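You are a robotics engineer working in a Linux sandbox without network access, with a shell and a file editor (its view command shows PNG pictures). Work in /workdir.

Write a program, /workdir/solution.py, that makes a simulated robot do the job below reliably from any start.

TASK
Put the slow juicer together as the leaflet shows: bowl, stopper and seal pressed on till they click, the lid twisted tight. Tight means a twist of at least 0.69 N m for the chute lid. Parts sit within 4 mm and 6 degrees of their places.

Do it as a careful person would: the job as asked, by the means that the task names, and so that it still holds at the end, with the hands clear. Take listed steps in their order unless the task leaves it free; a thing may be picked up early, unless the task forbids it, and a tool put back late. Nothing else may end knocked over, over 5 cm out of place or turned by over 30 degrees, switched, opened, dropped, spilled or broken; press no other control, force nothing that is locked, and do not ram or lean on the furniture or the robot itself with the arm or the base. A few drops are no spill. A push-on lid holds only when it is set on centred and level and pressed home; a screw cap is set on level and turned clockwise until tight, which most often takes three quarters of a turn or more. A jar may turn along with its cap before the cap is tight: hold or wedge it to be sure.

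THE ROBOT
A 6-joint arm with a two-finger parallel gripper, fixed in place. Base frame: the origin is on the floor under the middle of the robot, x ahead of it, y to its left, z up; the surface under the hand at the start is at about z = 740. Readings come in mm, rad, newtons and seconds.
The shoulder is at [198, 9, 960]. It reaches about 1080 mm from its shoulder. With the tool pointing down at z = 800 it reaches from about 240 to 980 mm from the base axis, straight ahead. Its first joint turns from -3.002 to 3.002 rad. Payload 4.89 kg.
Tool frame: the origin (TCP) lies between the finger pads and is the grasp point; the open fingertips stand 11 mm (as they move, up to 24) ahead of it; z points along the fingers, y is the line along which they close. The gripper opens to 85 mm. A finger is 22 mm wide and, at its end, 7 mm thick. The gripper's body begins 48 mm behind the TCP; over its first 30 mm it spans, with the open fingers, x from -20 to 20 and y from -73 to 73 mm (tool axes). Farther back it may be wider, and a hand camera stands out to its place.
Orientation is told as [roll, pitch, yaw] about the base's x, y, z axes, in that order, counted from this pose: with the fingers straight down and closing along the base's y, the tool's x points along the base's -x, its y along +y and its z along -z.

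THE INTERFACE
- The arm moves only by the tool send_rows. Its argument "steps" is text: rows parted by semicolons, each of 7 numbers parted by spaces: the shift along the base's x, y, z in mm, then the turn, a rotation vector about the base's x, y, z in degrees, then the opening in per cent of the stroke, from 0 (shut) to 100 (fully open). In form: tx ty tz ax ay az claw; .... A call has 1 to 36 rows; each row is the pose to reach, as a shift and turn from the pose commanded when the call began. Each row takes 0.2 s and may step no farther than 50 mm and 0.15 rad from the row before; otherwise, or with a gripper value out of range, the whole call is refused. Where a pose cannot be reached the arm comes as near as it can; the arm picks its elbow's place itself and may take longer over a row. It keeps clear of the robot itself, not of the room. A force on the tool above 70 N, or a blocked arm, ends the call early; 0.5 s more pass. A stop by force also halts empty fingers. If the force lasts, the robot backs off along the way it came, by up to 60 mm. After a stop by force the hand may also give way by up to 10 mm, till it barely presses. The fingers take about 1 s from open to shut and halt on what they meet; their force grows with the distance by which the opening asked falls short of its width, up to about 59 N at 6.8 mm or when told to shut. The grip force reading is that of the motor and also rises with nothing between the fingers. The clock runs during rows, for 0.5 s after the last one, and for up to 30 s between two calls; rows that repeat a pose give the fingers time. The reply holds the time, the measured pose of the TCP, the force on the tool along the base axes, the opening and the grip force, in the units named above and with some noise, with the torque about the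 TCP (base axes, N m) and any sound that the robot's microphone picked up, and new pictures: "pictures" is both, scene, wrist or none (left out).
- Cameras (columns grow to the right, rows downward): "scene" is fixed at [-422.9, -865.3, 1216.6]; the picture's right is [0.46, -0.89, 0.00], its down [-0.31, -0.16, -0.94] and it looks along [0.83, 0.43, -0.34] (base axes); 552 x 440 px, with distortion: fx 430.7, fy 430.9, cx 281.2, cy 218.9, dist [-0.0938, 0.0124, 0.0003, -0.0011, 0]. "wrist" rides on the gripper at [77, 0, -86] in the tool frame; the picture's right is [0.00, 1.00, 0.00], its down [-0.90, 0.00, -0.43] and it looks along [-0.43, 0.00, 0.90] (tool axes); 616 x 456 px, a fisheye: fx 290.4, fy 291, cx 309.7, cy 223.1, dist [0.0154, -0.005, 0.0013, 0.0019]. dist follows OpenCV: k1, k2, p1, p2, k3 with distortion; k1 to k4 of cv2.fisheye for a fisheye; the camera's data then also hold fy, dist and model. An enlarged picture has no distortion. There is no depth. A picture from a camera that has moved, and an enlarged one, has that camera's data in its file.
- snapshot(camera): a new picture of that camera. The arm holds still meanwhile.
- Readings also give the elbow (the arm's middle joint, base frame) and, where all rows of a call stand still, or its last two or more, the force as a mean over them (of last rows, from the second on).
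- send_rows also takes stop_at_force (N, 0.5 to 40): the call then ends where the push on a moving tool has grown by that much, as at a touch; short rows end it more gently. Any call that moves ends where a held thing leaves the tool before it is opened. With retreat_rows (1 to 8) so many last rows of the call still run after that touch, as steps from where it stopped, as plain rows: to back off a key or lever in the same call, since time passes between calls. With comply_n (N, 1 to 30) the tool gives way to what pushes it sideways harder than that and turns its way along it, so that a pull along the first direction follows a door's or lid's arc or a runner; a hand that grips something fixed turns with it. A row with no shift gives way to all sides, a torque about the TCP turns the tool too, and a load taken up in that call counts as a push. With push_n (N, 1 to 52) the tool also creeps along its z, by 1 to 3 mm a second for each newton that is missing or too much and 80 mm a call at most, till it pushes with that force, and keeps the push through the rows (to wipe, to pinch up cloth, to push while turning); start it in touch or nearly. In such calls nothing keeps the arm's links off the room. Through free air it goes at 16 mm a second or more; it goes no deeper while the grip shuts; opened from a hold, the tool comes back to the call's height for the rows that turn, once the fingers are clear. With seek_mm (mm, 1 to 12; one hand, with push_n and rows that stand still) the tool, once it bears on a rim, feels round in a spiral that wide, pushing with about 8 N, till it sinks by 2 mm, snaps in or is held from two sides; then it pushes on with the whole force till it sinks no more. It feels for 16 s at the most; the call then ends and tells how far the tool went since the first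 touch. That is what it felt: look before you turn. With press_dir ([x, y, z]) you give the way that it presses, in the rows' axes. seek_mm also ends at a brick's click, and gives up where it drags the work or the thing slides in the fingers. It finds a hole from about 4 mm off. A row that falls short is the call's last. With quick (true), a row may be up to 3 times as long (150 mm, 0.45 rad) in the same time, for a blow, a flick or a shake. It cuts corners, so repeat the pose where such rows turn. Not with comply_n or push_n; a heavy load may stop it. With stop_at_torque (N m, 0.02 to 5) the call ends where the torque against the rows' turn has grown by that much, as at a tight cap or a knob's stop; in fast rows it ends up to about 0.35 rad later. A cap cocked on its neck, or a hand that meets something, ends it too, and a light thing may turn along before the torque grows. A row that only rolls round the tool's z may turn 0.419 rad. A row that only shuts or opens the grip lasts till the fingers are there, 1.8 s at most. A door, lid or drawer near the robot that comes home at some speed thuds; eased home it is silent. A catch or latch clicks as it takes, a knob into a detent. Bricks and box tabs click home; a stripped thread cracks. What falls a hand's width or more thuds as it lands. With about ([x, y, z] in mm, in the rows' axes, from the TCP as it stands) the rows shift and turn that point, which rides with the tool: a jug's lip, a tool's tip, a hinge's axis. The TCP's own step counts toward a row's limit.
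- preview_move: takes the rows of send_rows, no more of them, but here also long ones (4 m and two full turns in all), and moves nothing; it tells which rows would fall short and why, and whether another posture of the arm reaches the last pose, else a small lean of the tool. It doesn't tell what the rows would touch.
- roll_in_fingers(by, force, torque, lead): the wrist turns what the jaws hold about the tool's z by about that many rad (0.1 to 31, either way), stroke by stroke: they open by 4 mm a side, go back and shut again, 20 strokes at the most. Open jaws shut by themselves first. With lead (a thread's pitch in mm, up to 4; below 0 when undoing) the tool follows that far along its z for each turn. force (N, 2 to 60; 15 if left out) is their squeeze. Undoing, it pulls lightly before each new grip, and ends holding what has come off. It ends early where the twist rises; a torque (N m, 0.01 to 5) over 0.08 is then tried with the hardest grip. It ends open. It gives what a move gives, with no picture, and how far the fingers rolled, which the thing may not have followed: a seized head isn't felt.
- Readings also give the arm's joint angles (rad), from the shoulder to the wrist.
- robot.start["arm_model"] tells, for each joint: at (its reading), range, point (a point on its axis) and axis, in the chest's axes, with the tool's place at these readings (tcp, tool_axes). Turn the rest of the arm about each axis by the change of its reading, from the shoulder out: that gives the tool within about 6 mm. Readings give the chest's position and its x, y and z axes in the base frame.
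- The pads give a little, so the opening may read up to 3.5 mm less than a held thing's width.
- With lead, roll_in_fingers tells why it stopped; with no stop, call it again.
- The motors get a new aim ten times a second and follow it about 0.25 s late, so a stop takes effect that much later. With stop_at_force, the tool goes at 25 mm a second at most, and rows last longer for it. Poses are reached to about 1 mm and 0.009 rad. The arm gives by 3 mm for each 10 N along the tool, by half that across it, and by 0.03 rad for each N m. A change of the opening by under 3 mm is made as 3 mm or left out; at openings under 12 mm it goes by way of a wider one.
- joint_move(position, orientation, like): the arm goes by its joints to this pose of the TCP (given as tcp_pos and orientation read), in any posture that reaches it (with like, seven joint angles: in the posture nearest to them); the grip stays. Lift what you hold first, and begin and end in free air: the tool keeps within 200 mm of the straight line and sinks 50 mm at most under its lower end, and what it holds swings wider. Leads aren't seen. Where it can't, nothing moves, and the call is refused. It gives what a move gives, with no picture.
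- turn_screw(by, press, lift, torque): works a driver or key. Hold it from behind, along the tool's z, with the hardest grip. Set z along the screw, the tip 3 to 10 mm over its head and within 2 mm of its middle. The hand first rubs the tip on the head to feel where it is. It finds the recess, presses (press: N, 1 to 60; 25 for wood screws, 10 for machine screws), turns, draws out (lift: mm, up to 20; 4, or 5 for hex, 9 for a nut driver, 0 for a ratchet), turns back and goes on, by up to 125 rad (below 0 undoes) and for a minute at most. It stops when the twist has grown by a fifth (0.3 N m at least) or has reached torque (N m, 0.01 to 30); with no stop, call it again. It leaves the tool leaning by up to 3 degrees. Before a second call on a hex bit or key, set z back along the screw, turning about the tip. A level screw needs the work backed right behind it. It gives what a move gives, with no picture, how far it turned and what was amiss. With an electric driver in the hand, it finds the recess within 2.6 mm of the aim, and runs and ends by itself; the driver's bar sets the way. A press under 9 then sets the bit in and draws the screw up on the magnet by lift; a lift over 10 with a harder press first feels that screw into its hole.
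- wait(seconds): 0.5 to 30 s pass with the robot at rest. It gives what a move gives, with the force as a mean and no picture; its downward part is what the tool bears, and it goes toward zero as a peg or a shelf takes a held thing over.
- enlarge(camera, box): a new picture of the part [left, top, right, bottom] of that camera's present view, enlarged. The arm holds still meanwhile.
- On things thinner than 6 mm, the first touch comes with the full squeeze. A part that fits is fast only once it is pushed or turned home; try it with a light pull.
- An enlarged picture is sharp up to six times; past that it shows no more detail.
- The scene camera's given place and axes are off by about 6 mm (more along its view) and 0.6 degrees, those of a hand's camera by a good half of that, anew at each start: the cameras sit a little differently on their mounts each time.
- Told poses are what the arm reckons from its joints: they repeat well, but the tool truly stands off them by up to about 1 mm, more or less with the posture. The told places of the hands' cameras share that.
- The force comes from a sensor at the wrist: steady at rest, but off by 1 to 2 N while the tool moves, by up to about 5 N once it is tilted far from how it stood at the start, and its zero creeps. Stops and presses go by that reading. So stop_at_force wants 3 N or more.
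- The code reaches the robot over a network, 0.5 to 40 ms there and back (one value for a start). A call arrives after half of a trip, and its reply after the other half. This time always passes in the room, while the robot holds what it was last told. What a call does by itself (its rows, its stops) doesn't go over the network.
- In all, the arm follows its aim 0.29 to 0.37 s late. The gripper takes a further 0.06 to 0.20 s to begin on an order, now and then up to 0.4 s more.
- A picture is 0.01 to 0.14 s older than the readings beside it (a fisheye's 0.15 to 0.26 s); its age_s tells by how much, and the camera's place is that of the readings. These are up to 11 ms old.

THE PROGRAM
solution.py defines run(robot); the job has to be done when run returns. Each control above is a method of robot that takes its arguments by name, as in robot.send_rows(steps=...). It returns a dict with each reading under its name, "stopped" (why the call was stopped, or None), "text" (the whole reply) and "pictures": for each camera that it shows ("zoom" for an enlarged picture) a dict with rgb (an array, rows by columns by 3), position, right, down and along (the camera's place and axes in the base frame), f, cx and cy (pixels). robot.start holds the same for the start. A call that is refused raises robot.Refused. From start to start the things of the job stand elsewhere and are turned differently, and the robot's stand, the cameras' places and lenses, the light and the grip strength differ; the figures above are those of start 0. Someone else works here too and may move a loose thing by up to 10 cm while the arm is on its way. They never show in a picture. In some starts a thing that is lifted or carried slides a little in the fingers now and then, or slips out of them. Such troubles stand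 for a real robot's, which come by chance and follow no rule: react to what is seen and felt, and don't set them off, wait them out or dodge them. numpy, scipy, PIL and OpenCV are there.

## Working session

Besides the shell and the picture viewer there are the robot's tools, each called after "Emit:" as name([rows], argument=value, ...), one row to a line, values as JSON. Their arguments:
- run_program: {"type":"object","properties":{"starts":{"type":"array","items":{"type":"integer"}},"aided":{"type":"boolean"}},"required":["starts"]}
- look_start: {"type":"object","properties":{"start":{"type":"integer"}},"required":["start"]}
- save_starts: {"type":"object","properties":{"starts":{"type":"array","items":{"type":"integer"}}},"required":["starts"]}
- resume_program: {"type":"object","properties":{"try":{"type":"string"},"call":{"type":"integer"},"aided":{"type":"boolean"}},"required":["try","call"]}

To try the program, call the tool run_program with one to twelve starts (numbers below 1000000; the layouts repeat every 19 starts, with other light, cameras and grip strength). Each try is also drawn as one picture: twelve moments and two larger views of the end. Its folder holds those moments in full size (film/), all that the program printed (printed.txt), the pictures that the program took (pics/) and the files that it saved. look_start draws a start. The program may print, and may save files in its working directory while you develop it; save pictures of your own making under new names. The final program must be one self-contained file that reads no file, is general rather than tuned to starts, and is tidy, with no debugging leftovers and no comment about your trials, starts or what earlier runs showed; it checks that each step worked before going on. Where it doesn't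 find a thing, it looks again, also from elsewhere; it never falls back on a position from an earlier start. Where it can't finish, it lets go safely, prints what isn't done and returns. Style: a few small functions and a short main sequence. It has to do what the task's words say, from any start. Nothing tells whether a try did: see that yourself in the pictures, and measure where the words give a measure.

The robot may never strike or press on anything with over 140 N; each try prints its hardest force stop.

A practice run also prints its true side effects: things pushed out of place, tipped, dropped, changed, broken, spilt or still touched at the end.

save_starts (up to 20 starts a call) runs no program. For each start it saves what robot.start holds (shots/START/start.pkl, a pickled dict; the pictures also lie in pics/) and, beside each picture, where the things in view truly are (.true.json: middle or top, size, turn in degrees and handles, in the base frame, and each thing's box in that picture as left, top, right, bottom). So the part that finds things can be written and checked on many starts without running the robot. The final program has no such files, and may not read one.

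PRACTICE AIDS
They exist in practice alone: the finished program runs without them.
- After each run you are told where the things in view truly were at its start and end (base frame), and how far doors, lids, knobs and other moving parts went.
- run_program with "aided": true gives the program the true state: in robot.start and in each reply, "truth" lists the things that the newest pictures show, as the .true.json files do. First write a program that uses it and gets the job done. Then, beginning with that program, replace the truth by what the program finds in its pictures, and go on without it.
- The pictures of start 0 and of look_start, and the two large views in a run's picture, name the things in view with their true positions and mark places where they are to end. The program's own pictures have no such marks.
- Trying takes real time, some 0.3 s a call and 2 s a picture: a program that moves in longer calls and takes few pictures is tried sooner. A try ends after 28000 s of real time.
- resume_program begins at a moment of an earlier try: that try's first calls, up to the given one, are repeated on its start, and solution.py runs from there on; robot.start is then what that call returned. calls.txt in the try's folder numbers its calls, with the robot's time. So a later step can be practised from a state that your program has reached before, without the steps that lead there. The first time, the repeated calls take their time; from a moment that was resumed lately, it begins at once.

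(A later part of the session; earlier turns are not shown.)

```bash
cd /workdir; cat build.sh; wc -l src/*.py dev/*.py; cat src/1_vision.py
```

```text
#!/bin/bash
cd /workdir; cat src/[1-9]*.py "$@" > solution.py; python3 -m py_compile solution.py
  400 src/1_vision.py
  254 src/2_arm.py
   55 src/3_find.py
  123 src/4_parts.py
  208 src/5_job.py
   58 dev/base.py
   24 dev/e1.py
   15 dev/e2.py
   13 dev/e3.py
   19 dev/e4.py
   11 dev/fits.py
   10 dev/grid.py
   25 dev/log.py
   29 dev/meas.py
   41 dev/viz.py
 1285 total
"""Assembles the slow juicer in the order of its leaflet.

Every part is found, and measured again in the fingers, by fitting its known
outline to enlarged pictures of the hand camera. Lengths are in mm, angles in
degrees, poses are 4 x 4 matrices.
"""
import itertools
from dataclasses import dataclass

import cv2
import numpy as np
from scipy.optimize import least_squares
from scipy.spatial.transform import Rotation

TABLE = 740.0
X, Y, Z = np.eye(3)


# ---------------------------------------------------------------- geometry

def shift(x=0.0, y=0.0, z=0.0):
    pose = np.eye(4)
    pose[:3, 3] = x, y, z
    return pose


def turn(vector):
    """The pose that turns by a rotation vector given in degrees."""
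    pose = np.eye(4)
    pose[:3, :3] = cv2.Rodrigues(np.radians(np.asarray(vector, float)))[0]
    return pose


def turn_of(pose):
    return Rotation.from_matrix(pose[:3, :3]).as_rotvec(degrees=True)


def nudge(six):
    return shift(*six[:3]) @ turn(six[3:])


def carry(pose, points):
    return points @ pose[:3, :3].T + pose[:3, 3]


def unit(vectors):
    return vectors / (np.linalg.norm(vectors, axis=-1, keepdims=True) + 1e-9)


def heading(vector):
    return np.degrees(np.arctan2(vector[1], vector[0]))


def angle_between(a, b):
    return np.degrees(np.arccos(np.clip(unit(a) @ unit(b), -1, 1)))


def tilt_of(pose):
    return angle_between(pose[:3, 2], Z)


def wrap(angle):
    return (angle + 180) % 360 - 180


def grid(*axes):
    return np.stack(np.meshgrid(*axes, indexing="ij"), -1).reshape(-1, len(axes))


def span(half, step):
    return np.arange(-int(half / step), int(half / step) + 1) * step


inv, norm = np.linalg.inv, np.linalg.norm


# ------------------------------------------------------------------ shapes

def ring(radius, z, x=0.0, y=0.0, arc=(0, 360)):
    """Points on a level circle, each with its tangent (n x 6)."""
    count = max(8, int((12 + radius) * (arc[1] - arc[0]) / 360))
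    a = np.radians(np.linspace(*arc, count, endpoint=False) + 1)
    return np.c_[x + radius * np.cos(a), y + radius * np.sin(a), z + 0 * a,
                 -np.sin(a), np.cos(a), 0 * a]


def line(a, b):
    """Points on a straight edge, each with its tangent (n x 6)."""
    a, b = np.array(a, float), np.array(b, float)
    count = max(2, int(norm(b - a) / 3.5))
    steps = (np.arange(count)[:, None] + 0.5) / count
    return np.c_[a + steps * (b - a), np.tile(unit(b - a), (count, 1))]


class Shape:
    """A turned body, given as coloured (radius, height) outlines, with further edges."""

    def __init__(self, *outlines, extra=()):
        self.solid = np.zeros((700, 300), np.uint8)
        self.walls, self.sides, self.patches, corners = [], [], [], {}
        for colour, numbers in outlines:
            outline = np.reshape(numbers, (-1, 2)).astype(float)
            if colour != "clear":
                cv2.fillPoly(self.solid, [np.int32(outline * 4 + [0, 8])], 1)
            for before, a, b in zip(np.roll(outline, 1, axis=0), outline, np.roll(outline, -1, axis=0)):
                self.walls.append((a, b))
                if a[0] > 0 and angle_between(a - before, b - a) > 35:
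                    corners[tuple(a)] = ring(*a)
                if abs(b[1] - a[1]) > 5 and min(a[0], b[0]) > 0:
                    self.sides.append((a, b))
                if norm(b - a) > 3.5 and max(a[0], b[0]) > 0:
                    self.patches.append((colour, ring(*(a + b) / 2)[::3, :3]))
        self.solid = cv2.erode(self.solid, np.ones((3, 3), np.uint8))
        self.round = Shape(*outlines) if len(extra) else self
        self.rims = np.vstack([*corners.values(), *extra])
        self.radius, self.height = np.max(self.walls, axis=(0, 1))
        self.hull = np.vstack([self.rims[::4, :3], ring(self.radius, 0)[::4, :3]])

    def rests(self):
        """The poses in which it can rest on a table, from upright to upside down."""
        a, b = np.transpose(self.walls, (1, 0, 2))
        r, z = ((a + b) / 2).T
        centre = np.array([0, np.average(z, weights=r * r * (b - a)[:, 1])])
        outline = cv2.convexHull(np.float32([*a, *a * [-1, 1]]))[:, 0]
        poses = {}
        for a, b in zip(outline, np.roll(outline, -1, axis=0)):
            up = unit(b - a)[::-1] * [-1, 1]
            if up[0] < 0.01 and 1.5 < (centre - a) @ unit(b - a) < norm(b - a) - 1.5:
                tilt = abs(heading(up[::-1]))
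                poses[tilt] = shift(self.height / 2 * up[0], 0, -a @ up) @ turn(tilt * Y)
        return [poses[tilt] for tilt in sorted(poses)]

    def distance(self, points):
        """How far these points, given in the shape's frame, are from its surface."""
        a, b = np.transpose(self.walls, (1, 0, 2))
        offset = np.c_[np.hypot(points[:, 0], points[:, 1]), points[:, 2]][:, None] - a
        share = np.clip((offset * (b - a)).sum(-1) / ((b - a) ** 2).sum(-1), 0, 1)
        return norm(offset - share[..., None] * (b - a), axis=-1).min(axis=1)

    def shows(self, points, eye):
        """Which of these points the body itself does not hide from the eye."""
        depth = np.geomspace(0.6, 2.2 * max(self.radius, self.height / 2), 110)
        ray = points[:, None] + unit(eye - points)[:, None] * depth[:, None]
        rows = np.clip(ray[..., 2] * 4 + 8, 0, 699).astype(int)
        cols = np.clip(np.hypot(ray[..., 0], ray[..., 1]) * 4, 0, 299).astype(int)
        return ~self.solid[rows, cols].any(axis=1)

    def edges(self, eye):
        """The rims and silhouettes that are seen from the eye."""
        found = [self.rims]
        for (r0, z0), (r1, z1) in self.sides:
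            cosine = (r0 + (r1 - r0) / (z1 - z0) * (eye[2] - z0)) / (np.hypot(*eye[:2]) + 1e-6)
            for sign in (1, -1) if abs(cosine) < 0.9 else ():
                a = np.arctan2(eye[1], eye[0]) + sign * np.arccos(cosine)
                way = np.array([np.cos(a), np.sin(a), 0])
                found.append(line(r0 * way + z0 * Z, r1 * way + z1 * Z))
        found = np.vstack(found)
        return found[self.shows(found[:, :3], eye)]


def mat_rings():
    for s, radius in itertools.product((1, -1), (35.85, 37.9)):
        yield ring(radius, 12.9, s * 100.9, arc=(-90 * s - 30, -90 * s + 210))


def mat_edges():
    yield from mat_rings()
    for s in (1, -1):
        for t in (1, -1):
            start = {(1, 1): 0, (-1, 1): 90, (-1, -1): 180, (1, -1): 270}[s, t]
            yield ring(40, 6, s * 103, t * 20, arc=(start, start + 90))
            yield line((s * 20, t * 60, 6), (s * 103, t * 60, 6))
        yield line((s * 143, -20, 6), (s * 143, 20, 6))


def bowl_edges():
    yield from (ring(11.45, 25.3, 84.7), ring(8.55, 25.3, 84.7), line((-96.3, -14, 16.3), (-96.3, 14, 16.3)))
    for s in (1, -1):
        yield line((-94, s * 16.45, 16.3), (-58, s * 16.45, 16.3))
        yield line((58, s * 10.85, 8.6), (76, s * 10.85, 8.6))


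MOTOR_BODY = [("red", [0, 8, 57.9, 8, 51, 90, 55.9, 108, 0, 108]),
              ("dark", [0, 108, 55.9, 108, 55.9, 114, 19.5, 114, 19.5, 118, 17, 120.8, 0, 120.8])]
SHAPES = {
    "body": Shape(*MOTOR_BODY),
    "motor": Shape(*MOTOR_BODY, extra=list(mat_rings())),
    "mat": Shape(*MOTOR_BODY, extra=list(mat_edges())),
    "cup": Shape(("grey", [0, 0, 32.6, 0, 33.75, 70, 30.7, 70, 29.7, 4.5, 0, 4.5])),
    "beaker": Shape(("clear", [0, 0, 32.7, 0, 32.8, 4.4, 0, 4.4]),
                    ("clear", [29.7, 4.4, 32.8, 4.4, 33.75, 70, 30.7, 70])),
    "sieve": Shape(("green", [24.5, 0, 26.9, 0, 29.5, 14, 34.8, 14, 34.8, 28, 31.75, 28, 31.75, 18,
                              26.8, 14, 24.5, 3]), ("white", [0, 0, 24.5, 0, 24.5, 3, 0, 3])),
    "bowl": Shape(("dark", [20.1, 0, 55.9, 0, 55.9, 6, 20.1, 6]),
                  ("clear", [52.9, 6, 55.9, 6, 55.3, 51.1, 53.7, 51.1]), extra=list(bowl_edges())),
    "seal": Shape(("white", [7.1, 0, 23.85, 0, 23.85, 3, 12.95, 3, 12.95, 13.9, 7.1, 13.9])),
    "stopper": Shape(("green", [0, 0, 5, 0, 6.5, 2.3, 6.5, 14, 10.93, 14, 10.93, 26.5, 10.5, 27.6, 0, 28])),
    "frame": Shape(("dark", [46.1, 52, 51.4, 52, 51.4, 59.8, 47.1, 59.8]),
                   ("dark", [43.6, 0, 51.4, 0, 51.4, 6, 43.6, 6])),
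    "basket": Shape(("brown", [41.5, 56.3, 44.6, 56.3, 44.6, 73, 41.5, 73]),
                    ("grey", [32.7, 5.5, 35.5, 5.5, 44.6, 56.3, 41.5, 56.3]),
                    ("brown", [24.5, 0, 34.6, 0, 35.5, 5.5, 24.5, 5.5])),
    "auger": Shape(("brown", [0, 0, 26.4, 0, 13.9, 44.4, 0, 44.4]),
                   ("brown", [0, 44.4, 6.9, 44.4, 6.7, 59.3, 0, 59.3])),
    "lid": Shape(("dark", [56.8, 0, 60.2, 0, 60.2, 7.4, 56.8, 7.4]),
                 ("clear", [56.8, 7.4, 60.2, 7.4, 60, 40, 57.9, 44, 22, 44, 22, 96, 18.9, 97, 18.9, 40,
                            56.8, 40])),
    "hopper": Shape(("red", [23, 0, 26, 0, 26, 14, 29, 15, 45.65, 34.1, 45.65, 44, 42.55, 44,
                             42.55, 34.3, 24.85, 16.2, 19.2, 16.2, 19.2, 14, 23, 14])),
    "pusher": Shape(("dark", [0, 0, 17.7, 0, 17.7, 50, 23.35, 50, 23.35, 53.8, 10.95, 53.8, 10.95, 77,
                              13.85, 79.6, 13.8, 87.5, 0, 87.5])),
}


# ---------------------------------------------------------------- pictures

def camera_pose(picture):
    pose = shift(*picture["position"])
    pose[:3, :3] = Rotation.from_matrix(
        np.c_[picture["right"], picture["down"], picture["along"]]).as_matrix()
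    return pose


def to_pixels(lens, points):
    """Projects points given in the camera's frame."""
    xy, z = points[..., :2], points[..., 2:]
    if lens.get("model") == "fisheye":
        r = norm(xy, axis=-1, keepdims=True) + 1e-6
        a = np.arctan2(r, z)
        xy = xy / r * a * np.polyval([*lens["dist"][::-1], 1], a * a)
    else:
        xy = xy / np.maximum(z, 1)
        if lens.get("model") == "radial":
            r2 = np.minimum((xy * xy).sum(-1, keepdims=True), 2)
            xy = xy * (1 + lens["dist"][0] * r2 + lens["dist"][1] * r2 * r2)
    return xy * [lens["f"], lens.get("fy", lens["f"])] + [lens["cx"], lens["cy"]]


def sample(image, pixels, border=cv2.BORDER_CONSTANT):
    where = np.ascontiguousarray(pixels, np.float32)
    return np.concatenate([cv2.remap(image, where[i:i + 30000], None, cv2.INTER_LINEAR,
                                     borderMode=border) for i in range(0, len(where), 30000)])


class View:
    """A picture with its camera; `hand` is the tool's pose and opening at that time."""

    def __init__(self, picture, pose, hand=None):
        self.lens, self.pose, self.hand = picture, pose, hand
        self.blurred, self.screens = {}, []
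        self.size = np.array(picture["rgb"].shape[1::-1])
        self.tone = cv2.GaussianBlur(np.sqrt(picture["rgb"].astype(np.float32)), (0, 0), 1.1)
        dx, dy = (cv2.Sobel(self.tone, -1, i, 1 - i) / 8 for i in (1, 0))
        power = (dx * dx + dy * dy).sum(-1)
        self.noise = max(np.sqrt(np.percentile(power, 40)), 0.015)
        self.slant = np.dstack([(dx * dx - dy * dy).sum(-1), 2 * (dx * dy).sum(-1)])
        self.slant /= (power + np.float32(3 * self.noise) ** 2)[..., None]

    def pixels(self, points):
        return to_pixels(self.lens, carry(inv(self.pose), points))

    def scale(self, point):
        """Pixels to the mm at this point."""
        return self.lens["f"] / norm(point - self.pose[:3, 3])

    def shows(self, points):
        """Which points lie inside the picture and not behind the hand or a screening part."""
        pixels = self.pixels(points)
        inside = ((pixels > 3) & (pixels < self.size - 4)).all(axis=1)
        for shape, pose in self.screens:
            inside &= shape.shows(carry(inv(pose), points), carry(inv(pose), self.pose[:3, 3]))
        if self.hand is None:
            return inside
        tool, width = self.hand
        steps = np.linspace(0, 1, 40)[:, None, None]
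        eye, ends = carry(inv(tool), self.pose[:3, 3]), carry(inv(tool), points)
        ends = eye + (ends - eye) * np.minimum(1, 115 / np.maximum(ends[:, 2:] - eye[2], 1))
        x, y, z = np.abs(eye + steps * (ends - eye) + 200 * Z).transpose(2, 0, 1)
        back = 200 + tip_reach(width) - z
        finger = (back > -2) & (x < 13) & (y > width / 2 - 1.5) & (y < width / 2 + 10)
        links = (back > 36) & (x < 21) & (y < 75) & (y > width / 2 - 0.7 * (back - 34))
        return inside & ~(finger | links | ((z < 153) & (x < 22) & (y < 75))).any(axis=0)

    def edges(self, shape, pose):
        edges = shape.edges(carry(inv(pose), self.pose[:3, 3]))
        return edges[self.shows(carry(pose, edges[:, :3]))]

    def normals(self, edges, pose):
        pixels = self.pixels(carry(pose, edges[:, :3]))
        along = unit(self.pixels(carry(pose, edges[:, :3] + 0.1 * edges[:, 3:])) - pixels)
        return pixels, along[:, ::-1] * [-1, 1]

    def agreement(self, edges, poses, blur):
        """For each pose, how well the picture's edges run along the shape's (up to 1)."""
        if len(edges) < 12:
            return np.zeros(len(poses))
        sigma = round(2 * blur * self.scale(poses[len(poses) // 2, :3, 3])) / 2
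        if sigma not in self.blurred:
            self.blurred[sigma] = cv2.GaussianBlur(self.slant, (0, 0), sigma + 0.1)
        n = self.normals(edges, poses[len(poses) // 2])[1]
        wanted = np.c_[n[:, 0] ** 2 - n[:, 1] ** 2, 2 * n[:, 0] * n[:, 1]]
        local = (inv(self.pose) @ poses).astype(np.float32)
        points = edges[:, :3].astype(np.float32) @ local[:, :3, :3].transpose(0, 2, 1)
        seen = sample(self.blurred[sigma], to_pixels(self.lens, points + local[:, None, :3, 3]))
        return (seen * wanted).sum(-1).mean(-1)

    def match(self, edges, pose, reach):
        """The picture's edge within `reach` mm of each model point: where, and how trusty."""
        pixels, normals = self.normals(edges, pose)
        scale = self.scale(carry(pose, edges[:, :3]).mean(axis=0))
        steps = span(max(2.0, reach * scale) + 1, 0.5)
        across = pixels[:, None] + steps[:, None] * normals[:, None]
        along = (normals[:, ::-1] * [-1, 1])[:, None]
        tone = sum(sample(self.tone, across + k * along, cv2.BORDER_REPLICATE) for k in (-3, -1, 1, 3))
        slope, steps = norm(tone[:, 2:] - tone[:, :-2], axis=2) / 4, steps[1:-1]
        best = (slope * (1 - 0.5 * (steps / steps[-1]) ** 2))[:, 1:-1].argmax(axis=1) + 1
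        a, b, c = (slope[np.arange(len(best)), best + k] for k in (-1, 0, 1))
        offset = steps[best] + 0.25 * np.clip((c - a) / (2 * b - a - c + 1e-6), -2, 2)
        trust = (b >= np.maximum(a, c)) * b ** 2 / (b ** 2 + (4 * self.noise) ** 2)
        return pixels + offset[:, None] * normals, normals * (trust / scale)[:, None]

    def colour_share(self, shape, pose, wood):
        """How much of the shape has its own colours here, as set against the table's wood."""
        eye, hits = carry(inv(pose), self.pose[:3, 3]), []
        for colour, points in shape.patches:
            points = carry(pose, points)[shape.shows(points, eye) & self.shows(carry(pose, points))]
            if len(points):
                seen = sample(self.tone, self.pixels(points)[None])[0] ** 2
                r, g, b = np.log((seen + 2) / wood).T
                plain = (r - b < -0.13) & (r - g > -0.42)
                hits.extend({"green": r - g < -0.42, "red": r - g > 0.4,
                             "brown": (r - b > 0.08) & (np.abs(r - g) < 0.4),
                             "dark": plain & (g < 0), "grey": plain & (g < 0),
                             "white": plain & (g > -0.1), "clear": plain & (g > -0.3)}[colour])
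        return np.mean(hits) if hits else 0.0

    def rating(self, shape, pose, wood):
        """How well the shape at this pose fits the picture, in edges and colours (up to 1)."""
        edges = self.edges(shape, pose)
        whole = len(edges) / len(shape.edges(carry(inv(pose), self.pose[:3, 3])))
        colours = min(1.0, 0.3 + self.colour_share(shape, pose, wood))
        return self.agreement(edges, pose[None], 0)[0] * colours * min(1.0, whole / 0.6)


def tip_reach(width):
    """How far the fingertips stand ahead of the TCP at this opening."""
    return np.interp(width, [0, 22, 42, 68, 85], [23.6, 23.9, 22.2, 17, 11])


def best_of(view, shape, poses, blur):
    """Of these poses, the one that agrees best with the picture."""
    edges = view.edges(shape, poses[len(poses) // 2])
    edges = edges[::1 + len(edges) * len(poses) // 1500000]
    return poses[view.agreement(edges, poses, blur).argmax()]


def best_turned(view, shape, pose, turns, offsets, blur):
    """The best of the pose's turns about the vertical, each shifted by each level offset."""
    upright, best = shift(*pose[:3, 3]), []
    for angle in turns:
        poses = slid(upright @ turn(angle * Z) @ inv(upright) @ pose, offsets)
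        scores = view.agreement(view.edges(shape, poses[len(poses) // 2]), poses, blur)
        best.append((scores.max(), poses[scores.argmax()]))
    return max(best, key=lambda found: found[0])[1]


def slid(pose, offsets):
    """The pose shifted by each of these level offsets."""
    poses = np.tile(pose, (len(offsets), 1, 1))
    poses[:, :2, 3] += offsets
    return poses


def fit_edges(views, shape, model, size, reaches, poses=None):
    """Fits model(x), which gives the shape's pose for each view, to the views' edges."""
    x = np.zeros(size)
    for reach in reaches:
        seen = []
        for i, (view, pose) in enumerate(zip(views, poses or model(x))):
            edges = view.edges(shape, pose)
            if len(edges) >= 12:
                seen.append((i, edges[:, :3], *view.match(edges, pose, reach)))

        def misses(x):
            trial = model(x)
            off = np.concatenate([((views[i].pixels(carry(trial[i], points)) - found) * weight).sum(1)
                                  for i, points, found, weight in seen] + [[0]]) * 3 / reach
            return np.r_[off / (1 + off * off) ** 0.3, x]
        x, poses = least_squares(misses, x, max_nfev=15).x, None
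    return x


def refine(views, shape, pose, slack, axes=None, reaches=(1.6, 0.9, 0.6, 0.6)):
    """The pose fitted closely; `slack` is its freedom along and about `axes`."""
    axes = shift(*pose[:3, 3]) if axes is None else axes
    inner = inv(axes) @ pose

    def model(x):
        return [axes @ nudge(x * slack) @ inner] * len(views)
    return model(fit_edges(views, shape, model, 6, reaches))[0]
```

```bash
cd /workdir; cat src/2_arm.py src/3_find.py
```

```text
# ------------------------------------------------------- the arm and the room

DOWN = turn(180 * Y)
SHOULDER = np.array([60.0, 0.0, 960.0])
UPPER_ARM, FOREARM, WRIST_SIDE, WRIST_LINK, WRIST_TO_TCP = 425, 392, 134, 100, 242
STROKE = 85.0
FINGER_BALLS = 24


def arm_posture(tools):
    """For tool poses: whether the arm gets there, its last joint's angle, balls round its links."""
    ahead, along = -tools[:, :3, 0], tools[:, :3, 2]
    wrist = tools[:, :3, 3] - WRIST_TO_TCP * along
    out = wrist - SHOULDER
    radius = np.hypot(out[:, 0], out[:, 1])
    swing = np.arctan2(out[:, 1], out[:, 0]) - np.arcsin(np.minimum(1, WRIST_SIDE / radius))
    side = np.c_[-np.sin(swing), np.cos(swing), 0 * swing]
    link = unit(np.cross(along, side))
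    knuckle = wrist - WRIST_LINK * link
    chord = knuckle - WRIST_SIDE * side - SHOULDER
    length = norm(chord, axis=1, keepdims=True)
    cosine = np.clip((UPPER_ARM ** 2 + length ** 2 - FOREARM ** 2) / (2 * UPPER_ARM * length), -1, 1)
    elbow = SHOULDER + UPPER_ARM * (cosine * chord + np.sqrt(1 - cosine ** 2) * np.cross(chord, side)) / length
    roll = np.degrees(np.arctan2((np.cross(link, ahead) * along).sum(1), (link * ahead).sum(1)))
    reached = ((length[:, 0] < UPPER_ARM + FOREARM - 14) & (length[:, 0] > 230) & (radius > 290)
               & (np.abs((along * side).sum(1)) < 0.9) & (np.abs(roll) < 167))
    links = [(SHOULDER + 138 * side, elbow + 138 * side, 7, 62), (elbow + 138 * side, elbow, 3, 65),
             (elbow, SHOULDER + chord, 9, 46), (SHOULDER + chord - 20 * side, knuckle, 4, 48),
             (knuckle - 20 * link, wrist, 4, 48), (wrist - 20 * along, wrist + 130 * along, 7, 42)]
    balls = [np.c_[a + (b - a) * t, np.full(len(tools), r)]
             for a, b, count, r in links for t in np.linspace(0, 1, count)]
    return reached, roll, np.stack(balls, axis=1)


def hand_balls(width):
    """Balls (x, y, z, radius) round the fingers, then the gripper and its camera, in the tool's frame."""
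    tip, half = tip_reach(width), width / 2
    balls = [(x, s * (half + 3.5), tip - back, 3.6)
             for s in (1, -1) for x in (-7.5, 0, 7.5) for back in (3.6, 11, 20, 30)]
    balls += [(82, 0, -95, 21), (55, 0, -110, 12), (-46, 0, -92, 20), (-46, 0, -112, 20), (0, 0, -70, 22)]
    for s in (1, -1):
        balls += [(0, s * (half + 14), tip - 48, 16), (0, s * (half / 2 + 36), tip / 2 - 56, 17),
                  (0, s * 55, -70, 18), (0, s * 25, -70, 22)]
    return np.array(balls, float)


class Room:
    """Where the juicer and the parts were last seen, and how much space that leaves."""

    def __init__(self):
        self.motor = self.wood = None
        self.parts = {}

    def gap(self, points, skip=()):
        """Distance from each point to the nearest thing."""
        gap = points[:, 2] - TABLE
        if self.motor is None:
            return gap - 170
        x, y, z = carry(inv(self.motor), points).T
        walls = np.minimum(x + 385, 470 - y)
        leaflet = np.max([0.88 * (240 - y) + 0.47 * z, z - 268, -113 - x, x - 313], axis=0)
        clutter = np.maximum(540 - x, z - 340)
        mat = np.max([np.abs(x) - 143, np.abs(y) - 60, z - 10], axis=0)
        fork = np.max([np.abs(x + 58) - 9, np.abs(y) - 24, np.abs(z - 117) - 10], axis=0)
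        gap = np.min([gap, walls, leaflet, clutter, mat, fork], axis=0)
        things = [("body", self.motor), ("pusher", self.motor @ shift(z=72))]
        things += [(name, pose) for name, pose in self.parts.items() if name not in skip]
        if "bowl" in self.parts and "bowl" not in skip:
            things += [("seal", self.parts["bowl"] @ shift(x, 0, 12)) for x in (-80, 76)]
        for name, pose in things:
            shape, local = SHAPES[name], carry(inv(pose), points)
            near = norm(local - shape.height / 2 * Z, axis=1) < gap + shape.radius + shape.height / 2
            gap[near] = np.minimum(gap[near], shape.distance(local[near]))
        return gap

    def spaces(self, tools, balls, skip=()):
        """For tool poses, the space round each ball of hand and arm; very low where out of reach."""
        reached, _, links = arm_posture(tools)
        centres = balls[:, :3] @ tools[:, :3, :3].transpose(0, 2, 1) + tools[:, None, :3, 3]
        hand = np.dstack([centres, np.tile(balls[:, 3], (len(tools), 1))])
        every = np.concatenate([hand, links], axis=1)
        spaces, every = np.full(every.shape[:2], -1000.0), every[reached]
        spaces[reached] = self.gap(every[..., :3].reshape(-1, 3), skip).reshape(every.shape[:2]) - every[..., 3]
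        return spaces

    def clearance(self, tools, balls):
        return self.spaces(tools, balls).min(axis=1)


def lean_and_yaw(tool):
    """The tool's lean (a level rotation vector) and its yaw, counted on as the last joint turns."""
    along = tool[:3, 2]
    lean = unit(np.cross(-Z, along)) * angle_between(-Z, along)
    yaw = heading(-(turn(-lean) @ tool)[:3, 0])
    about = heading(tool[:3, 3] - SHOULDER) - 12 - arm_posture(tool[None])[1][0]
    return np.r_[lean[:2], about + wrap(yaw - about)]


def route(stations, step):
    """Poses about `step` mm apart through the stations, eased at each of them."""
    keys, poses = [np.r_[pose[:3, 3], lean_and_yaw(pose)] for pose in stations], []
    for a, b in zip(keys, keys[1:]):
        count = max(norm(b[:3] - a[:3]), 6 * norm(b[3:] - a[3:])) / step
        for t in np.linspace(0, 1, int(1.4 * count) + 2)[1:]:
            key = a + (b - a) * (t - 0.4 * np.sin(2 * np.pi * t) / (2 * np.pi))
            poses.append(shift(*key[:3]) @ turn([*key[3:5], 0]) @ turn(key[5] * Z) @ DOWN)
    return np.array(poses)


def drawn_in(tool):
    """The pose itself or, if it is too far off, the nearest one toward the arm's base."""
    inward = unit((SHOULDER - tool[:3, 3]) * [1, 1, 0])
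    tries = slid(tool, np.arange(0, 300, 10)[:, None] * inward[:2])
    return tries[arm_posture(tries)[0].argmax()]


class Mishap(Exception):
    """A step did not go as meant; it is tried again after a fresh look."""


@dataclass
class Load:
    """The part in the fingers: its pose in the tool's frame and the opening it was taken at."""
    name: str
    pose: np.ndarray
    width: float
    bias: np.ndarray = None


class Hand:
    """Moves the tool, works the fingers and takes pictures."""

    def __init__(self, robot, room):
        self.robot, self.room, self.heard = robot, room, ""
        self.read(robot.start)
        self.opening = STROKE
        self.lens = robot.start["pictures"]["wrist"]
        self.mount = inv(self.pose) @ camera_pose(self.lens)
        self.correction = np.eye(4)
        self.load = None

    def read(self, reply):
        self.reply, self.width = reply, reply["width"]
        self.heard += str(reply.get("heard") or "")
        self.pose = shift(*reply["tcp_pos"])
        self.pose[:3, :3] = Rotation.from_euler("xyz", reply["orientation"]).as_matrix() @ DOWN[:3, :3]
        return reply

    def follow(self, poses, **options):
        """Runs through the poses; tells whether it got to the end without a stop."""
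        for first in range(0, len(poses), 36):
            rows = [[*(pose[:3, 3] - self.pose[:3, 3]), *turn_of(pose @ inv(self.pose)),
                     100 * self.opening / STROKE] for pose in poses[first:first + 36]]
            text = "; ".join(" ".join(f"{value:.2f}" for value in row) for row in rows)
            stopped = self.read(self.robot.send_rows(steps=text, **options))["stopped"]
            if self.load and self.width < self.load.width - 2.5:
                raise Mishap(f"the {self.load.name} has left the fingers")
            if stopped:
                return False
        return True

    def glide(self, goal, step=25, **options):
        """Goes straight to the goal."""
        for _ in range(2):
            poses = route([self.pose, goal], step)
            arrived = self.follow([*poses, poses[-1]], **options)
            if arrived or "left the tool" not in self.reply["stopped"]:
                break
        return arrived

    def settle(self, goal, point=np.zeros(3)):
        """Goes to a goal nearby and works off what this point of the tool falls short by."""
        self.glide(goal, 15)
        for leeway in np.arange(0.45, 0.9, 0.08):
            miss = carry(goal, point) - carry(self.pose, point)
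            if norm(miss[:2]) < leeway:
                break
            self.follow([shift(*0.8 * miss) @ self.pose] * 2)

    def rise(self, height, step=15, **options):
        """Goes straight up, or down, from where the tool is."""
        return self.glide(shift(z=height) @ self.pose, step, **options)

    def fingers(self, opening):
        self.opening = float(np.clip(opening, 0, STROKE))
        self.follow([self.pose] * 3)

    def balls(self):
        balls = hand_balls(self.width)
        if self.load:
            points = carry(self.load.pose, SHAPES[self.load.name].hull)
            balls = np.vstack([balls, np.c_[points, np.full(len(points), 3)]])
        return balls

    def plan(self, goal):
        """Stations of the lowest way to the goal that keeps clear of everything."""
        ways, balls = [[self.pose, goal]], self.balls()
        for height in np.arange(max(min(self.pose[2, 3], goal[2, 3]), TABLE + 120), 1300, 35):
            up, over = (drawn_in(shift(z=max(0, height - end[2, 3])) @ end) for end in (self.pose, goal))
            ways.append([self.pose, up, over, goal])
        rated = []
        for way in ways:
            poses = route(way, 25)
            space = self.room.clearance(np.array([self.pose, *poses]), balls)
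            away = [norm(poses[:, :2, 3] - end[:2, 3], axis=1) for end in (self.pose, goal)]
            wanted = np.min([25 + 0 * away[0], space[0] - 3 + away[0] / 4, space[-1] - 3 + away[1] / 4], axis=0)
            lowest = (poses[:, 2, :3] @ balls[:, :3].T - balls[:, 3]).min(axis=1) + poses[:, 2, 3]
            low = lowest - TABLE - np.minimum(105, 2 * np.minimum(*away) - 20)
            rated.append(min((space[1:] - wanted).min(), low.min()))
            if rated[-1] >= 0:
                break
        return ways[int(np.argmax(rated))]

    def travel(self, goal):
        """Goes to the goal round whatever is in the way."""
        poses = route(self.plan(goal), 30 if self.load else 42)
        if not self.follow([*poses, poses[-1]]):
            raise Mishap(self.reply["stopped"])

    def picture(self, points):
        """An enlarged picture that holds these points."""
        pixels = to_pixels(self.lens, carry(inv(self.pose @ self.mount), points))
        size = np.array(self.lens["rgb"].shape[1::-1])
        low = np.clip(pixels.min(axis=0) - 4, 0, size - 40)
        high = np.clip(pixels.max(axis=0) + 4, low + 39, size - 1)
        picture = self.robot.enlarge(camera="wrist", box=[int(v) for v in (*low, *high)])["pictures"]["zoom"]
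        tool = camera_pose(picture) @ inv(self.mount)
        tool[:3, 3] = self.pose[:3, 3]
        return View(picture, tool @ self.mount @ self.correction, (tool, self.width))

    def picture_round(self, centre, radius):
        across = (self.pose @ self.mount)[:3, :2]
        return self.picture(centre + radius * np.vstack([across.T, -across.T]))

    def face(self, centre, distance, yaw=None, pitch=5):
        """Goes where the camera has a free view of this spot."""
        yaw = heading(centre - SHOULDER) if yaw is None else yaw
        choices = grid(span(180, 20), np.arange(-45, 16, 10), [1, 1.2, 1.45, 1.8])
        sight = turn(-10 * Y)[:3, 2] * distance
        tools = np.array([shift(*centre) @ turn((yaw + a) * Z) @ turn(b * Y) @ DOWN
                          @ shift(*-(self.mount[:3, 3] + c * sight)) for a, b, c in choices])
        eyes = (tools @ self.mount)[:, :3, 3]
        rays = centre + unit(eyes - centre)[:, None] * np.linspace(100, distance, 8)[:, None]
        free = self.room.gap(rays.reshape(-1, 3)).reshape(len(tools), -1).min(axis=1)
        space = self.room.clearance(tools, self.balls())
        cost = (np.abs(choices[:, 0]) / 8 + np.abs(choices[:, 1] - pitch) + 50 * choices[:, 2]
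                + 10 * np.maximum(0, 30 - space) + 2 * np.maximum(0, 30 - free))
        self.travel(tools[cost.argmin()])

    def look(self, centre, radius, distance, yaw=None, pitch=5):
        self.face(centre, distance, yaw, pitch)
        return self.picture_round(centre, radius)


# ---------------------------------------------------------- finding the juicer

def spot_motor(picture):
    """Roughly where the red motor with its dark top stands in the scene camera's picture."""
    view = View(picture, camera_pose(picture))
    r, g, b = np.moveaxis(view.tone ** 2 + 2, 2, 0)
    spots = grid(span(1100, 8), span(1100, 8), [TABLE])
    right, ahead = view.pose[:3, 0], unit(view.pose[:3, 2] * [1, 1, 0])

    def share(mask, offsets):
        return sample(mask.astype(np.float32), view.pixels(spots[:, None] + offsets)).mean(axis=1)
    red = share(r > 2.3 * g, [s * right + z * Z - 25 * ahead for s in (-40, 0, 40) for z in (35, 60, 85)])
    dark = share(r < 1.4 * b, [s * right + 114 * Z for s in (-35, 35)])
    likely = spots[np.argsort(-red - dark / 2)[:150]]
    return best_of(view, SHAPES["body"], slid(shift(z=TABLE), likely[:, :2]), 3)


def fit_motor(view, rough):
    """The motor's pose in a view from above: x toward the juice side, y away from its lettering."""
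    pose = best_turned(view, SHAPES["mat"], rough, np.arange(0, 180, 3), grid(span(72, 4), span(72, 4)), 3)
    pose = best_turned(view, SHAPES["mat"], pose, span(3, 0.5), grid(span(5, 1), span(5, 1)), 1)
    lettering = grid(np.r_[-110:-80, 80:100], np.r_[-54:-45], [8])

    def brightness(pose):
        return np.percentile(sample(view.tone, view.pixels(carry(pose, lettering))[None]), 90)
    return max(pose, pose @ turn(180 * Z), key=brightness)


def calibrate(views, pose):
    """Fits both the motor's pose and the camera's seat on the hand to views from all round."""
    seat_slack, pose_slack = np.array([3, 3, 3, 0.4, 0.4, 0.4]), np.array([5, 5, 0, 0, 0, 2])

    def model(x):
        seat, moved = inv(nudge(x[:6] * seat_slack)), pose @ nudge(x[6:] * pose_slack)
        return [view.pose @ seat @ inv(view.pose) @ moved for view in views]

    def alone(view):
        offsets = grid(span(16, 1), span(16, 1))
        rough = best_of(view, SHAPES["mat"], slid(pose, offsets), 1.5)
        return refine([view], SHAPES["mat"], rough, [3, 3, 4, 0.4, 0.4, 1], reaches=(4, 3, 2, 1.5))
    first = fit_edges(views, SHAPES["mat"], model, 12, (2, 2, 1.5), [alone(view) for view in views])
    x = fit_edges(views, SHAPES["motor"], model, 12, (1.2, 0.9, 0.7), model(first))
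    return nudge(x[:6] * seat_slack), pose @ nudge(x[6:] * pose_slack)


def find_juicer(hand, room):
    rough = spot_motor(hand.robot.start["pictures"]["scene"])
    room.motor = fit_motor(hand.look(carry(rough, 60 * Z), 190, 400), rough)
    views, facing = [], heading(room.motor[:3, 1])
    for x, yaw, pitch in ((0, 0, -25), (-120, 0, 5), (120, 0, 5), (0, 80, 5), (0, 150, 5), (0, -100, -15)):
        hand.face(carry(room.motor, x * X + 60 * Z), 280, facing + yaw, pitch)
        views.append(hand.picture(carry(room.motor, SHAPES["motor"].hull)))
    hand.correction, room.motor = calibrate(views, room.motor)
```

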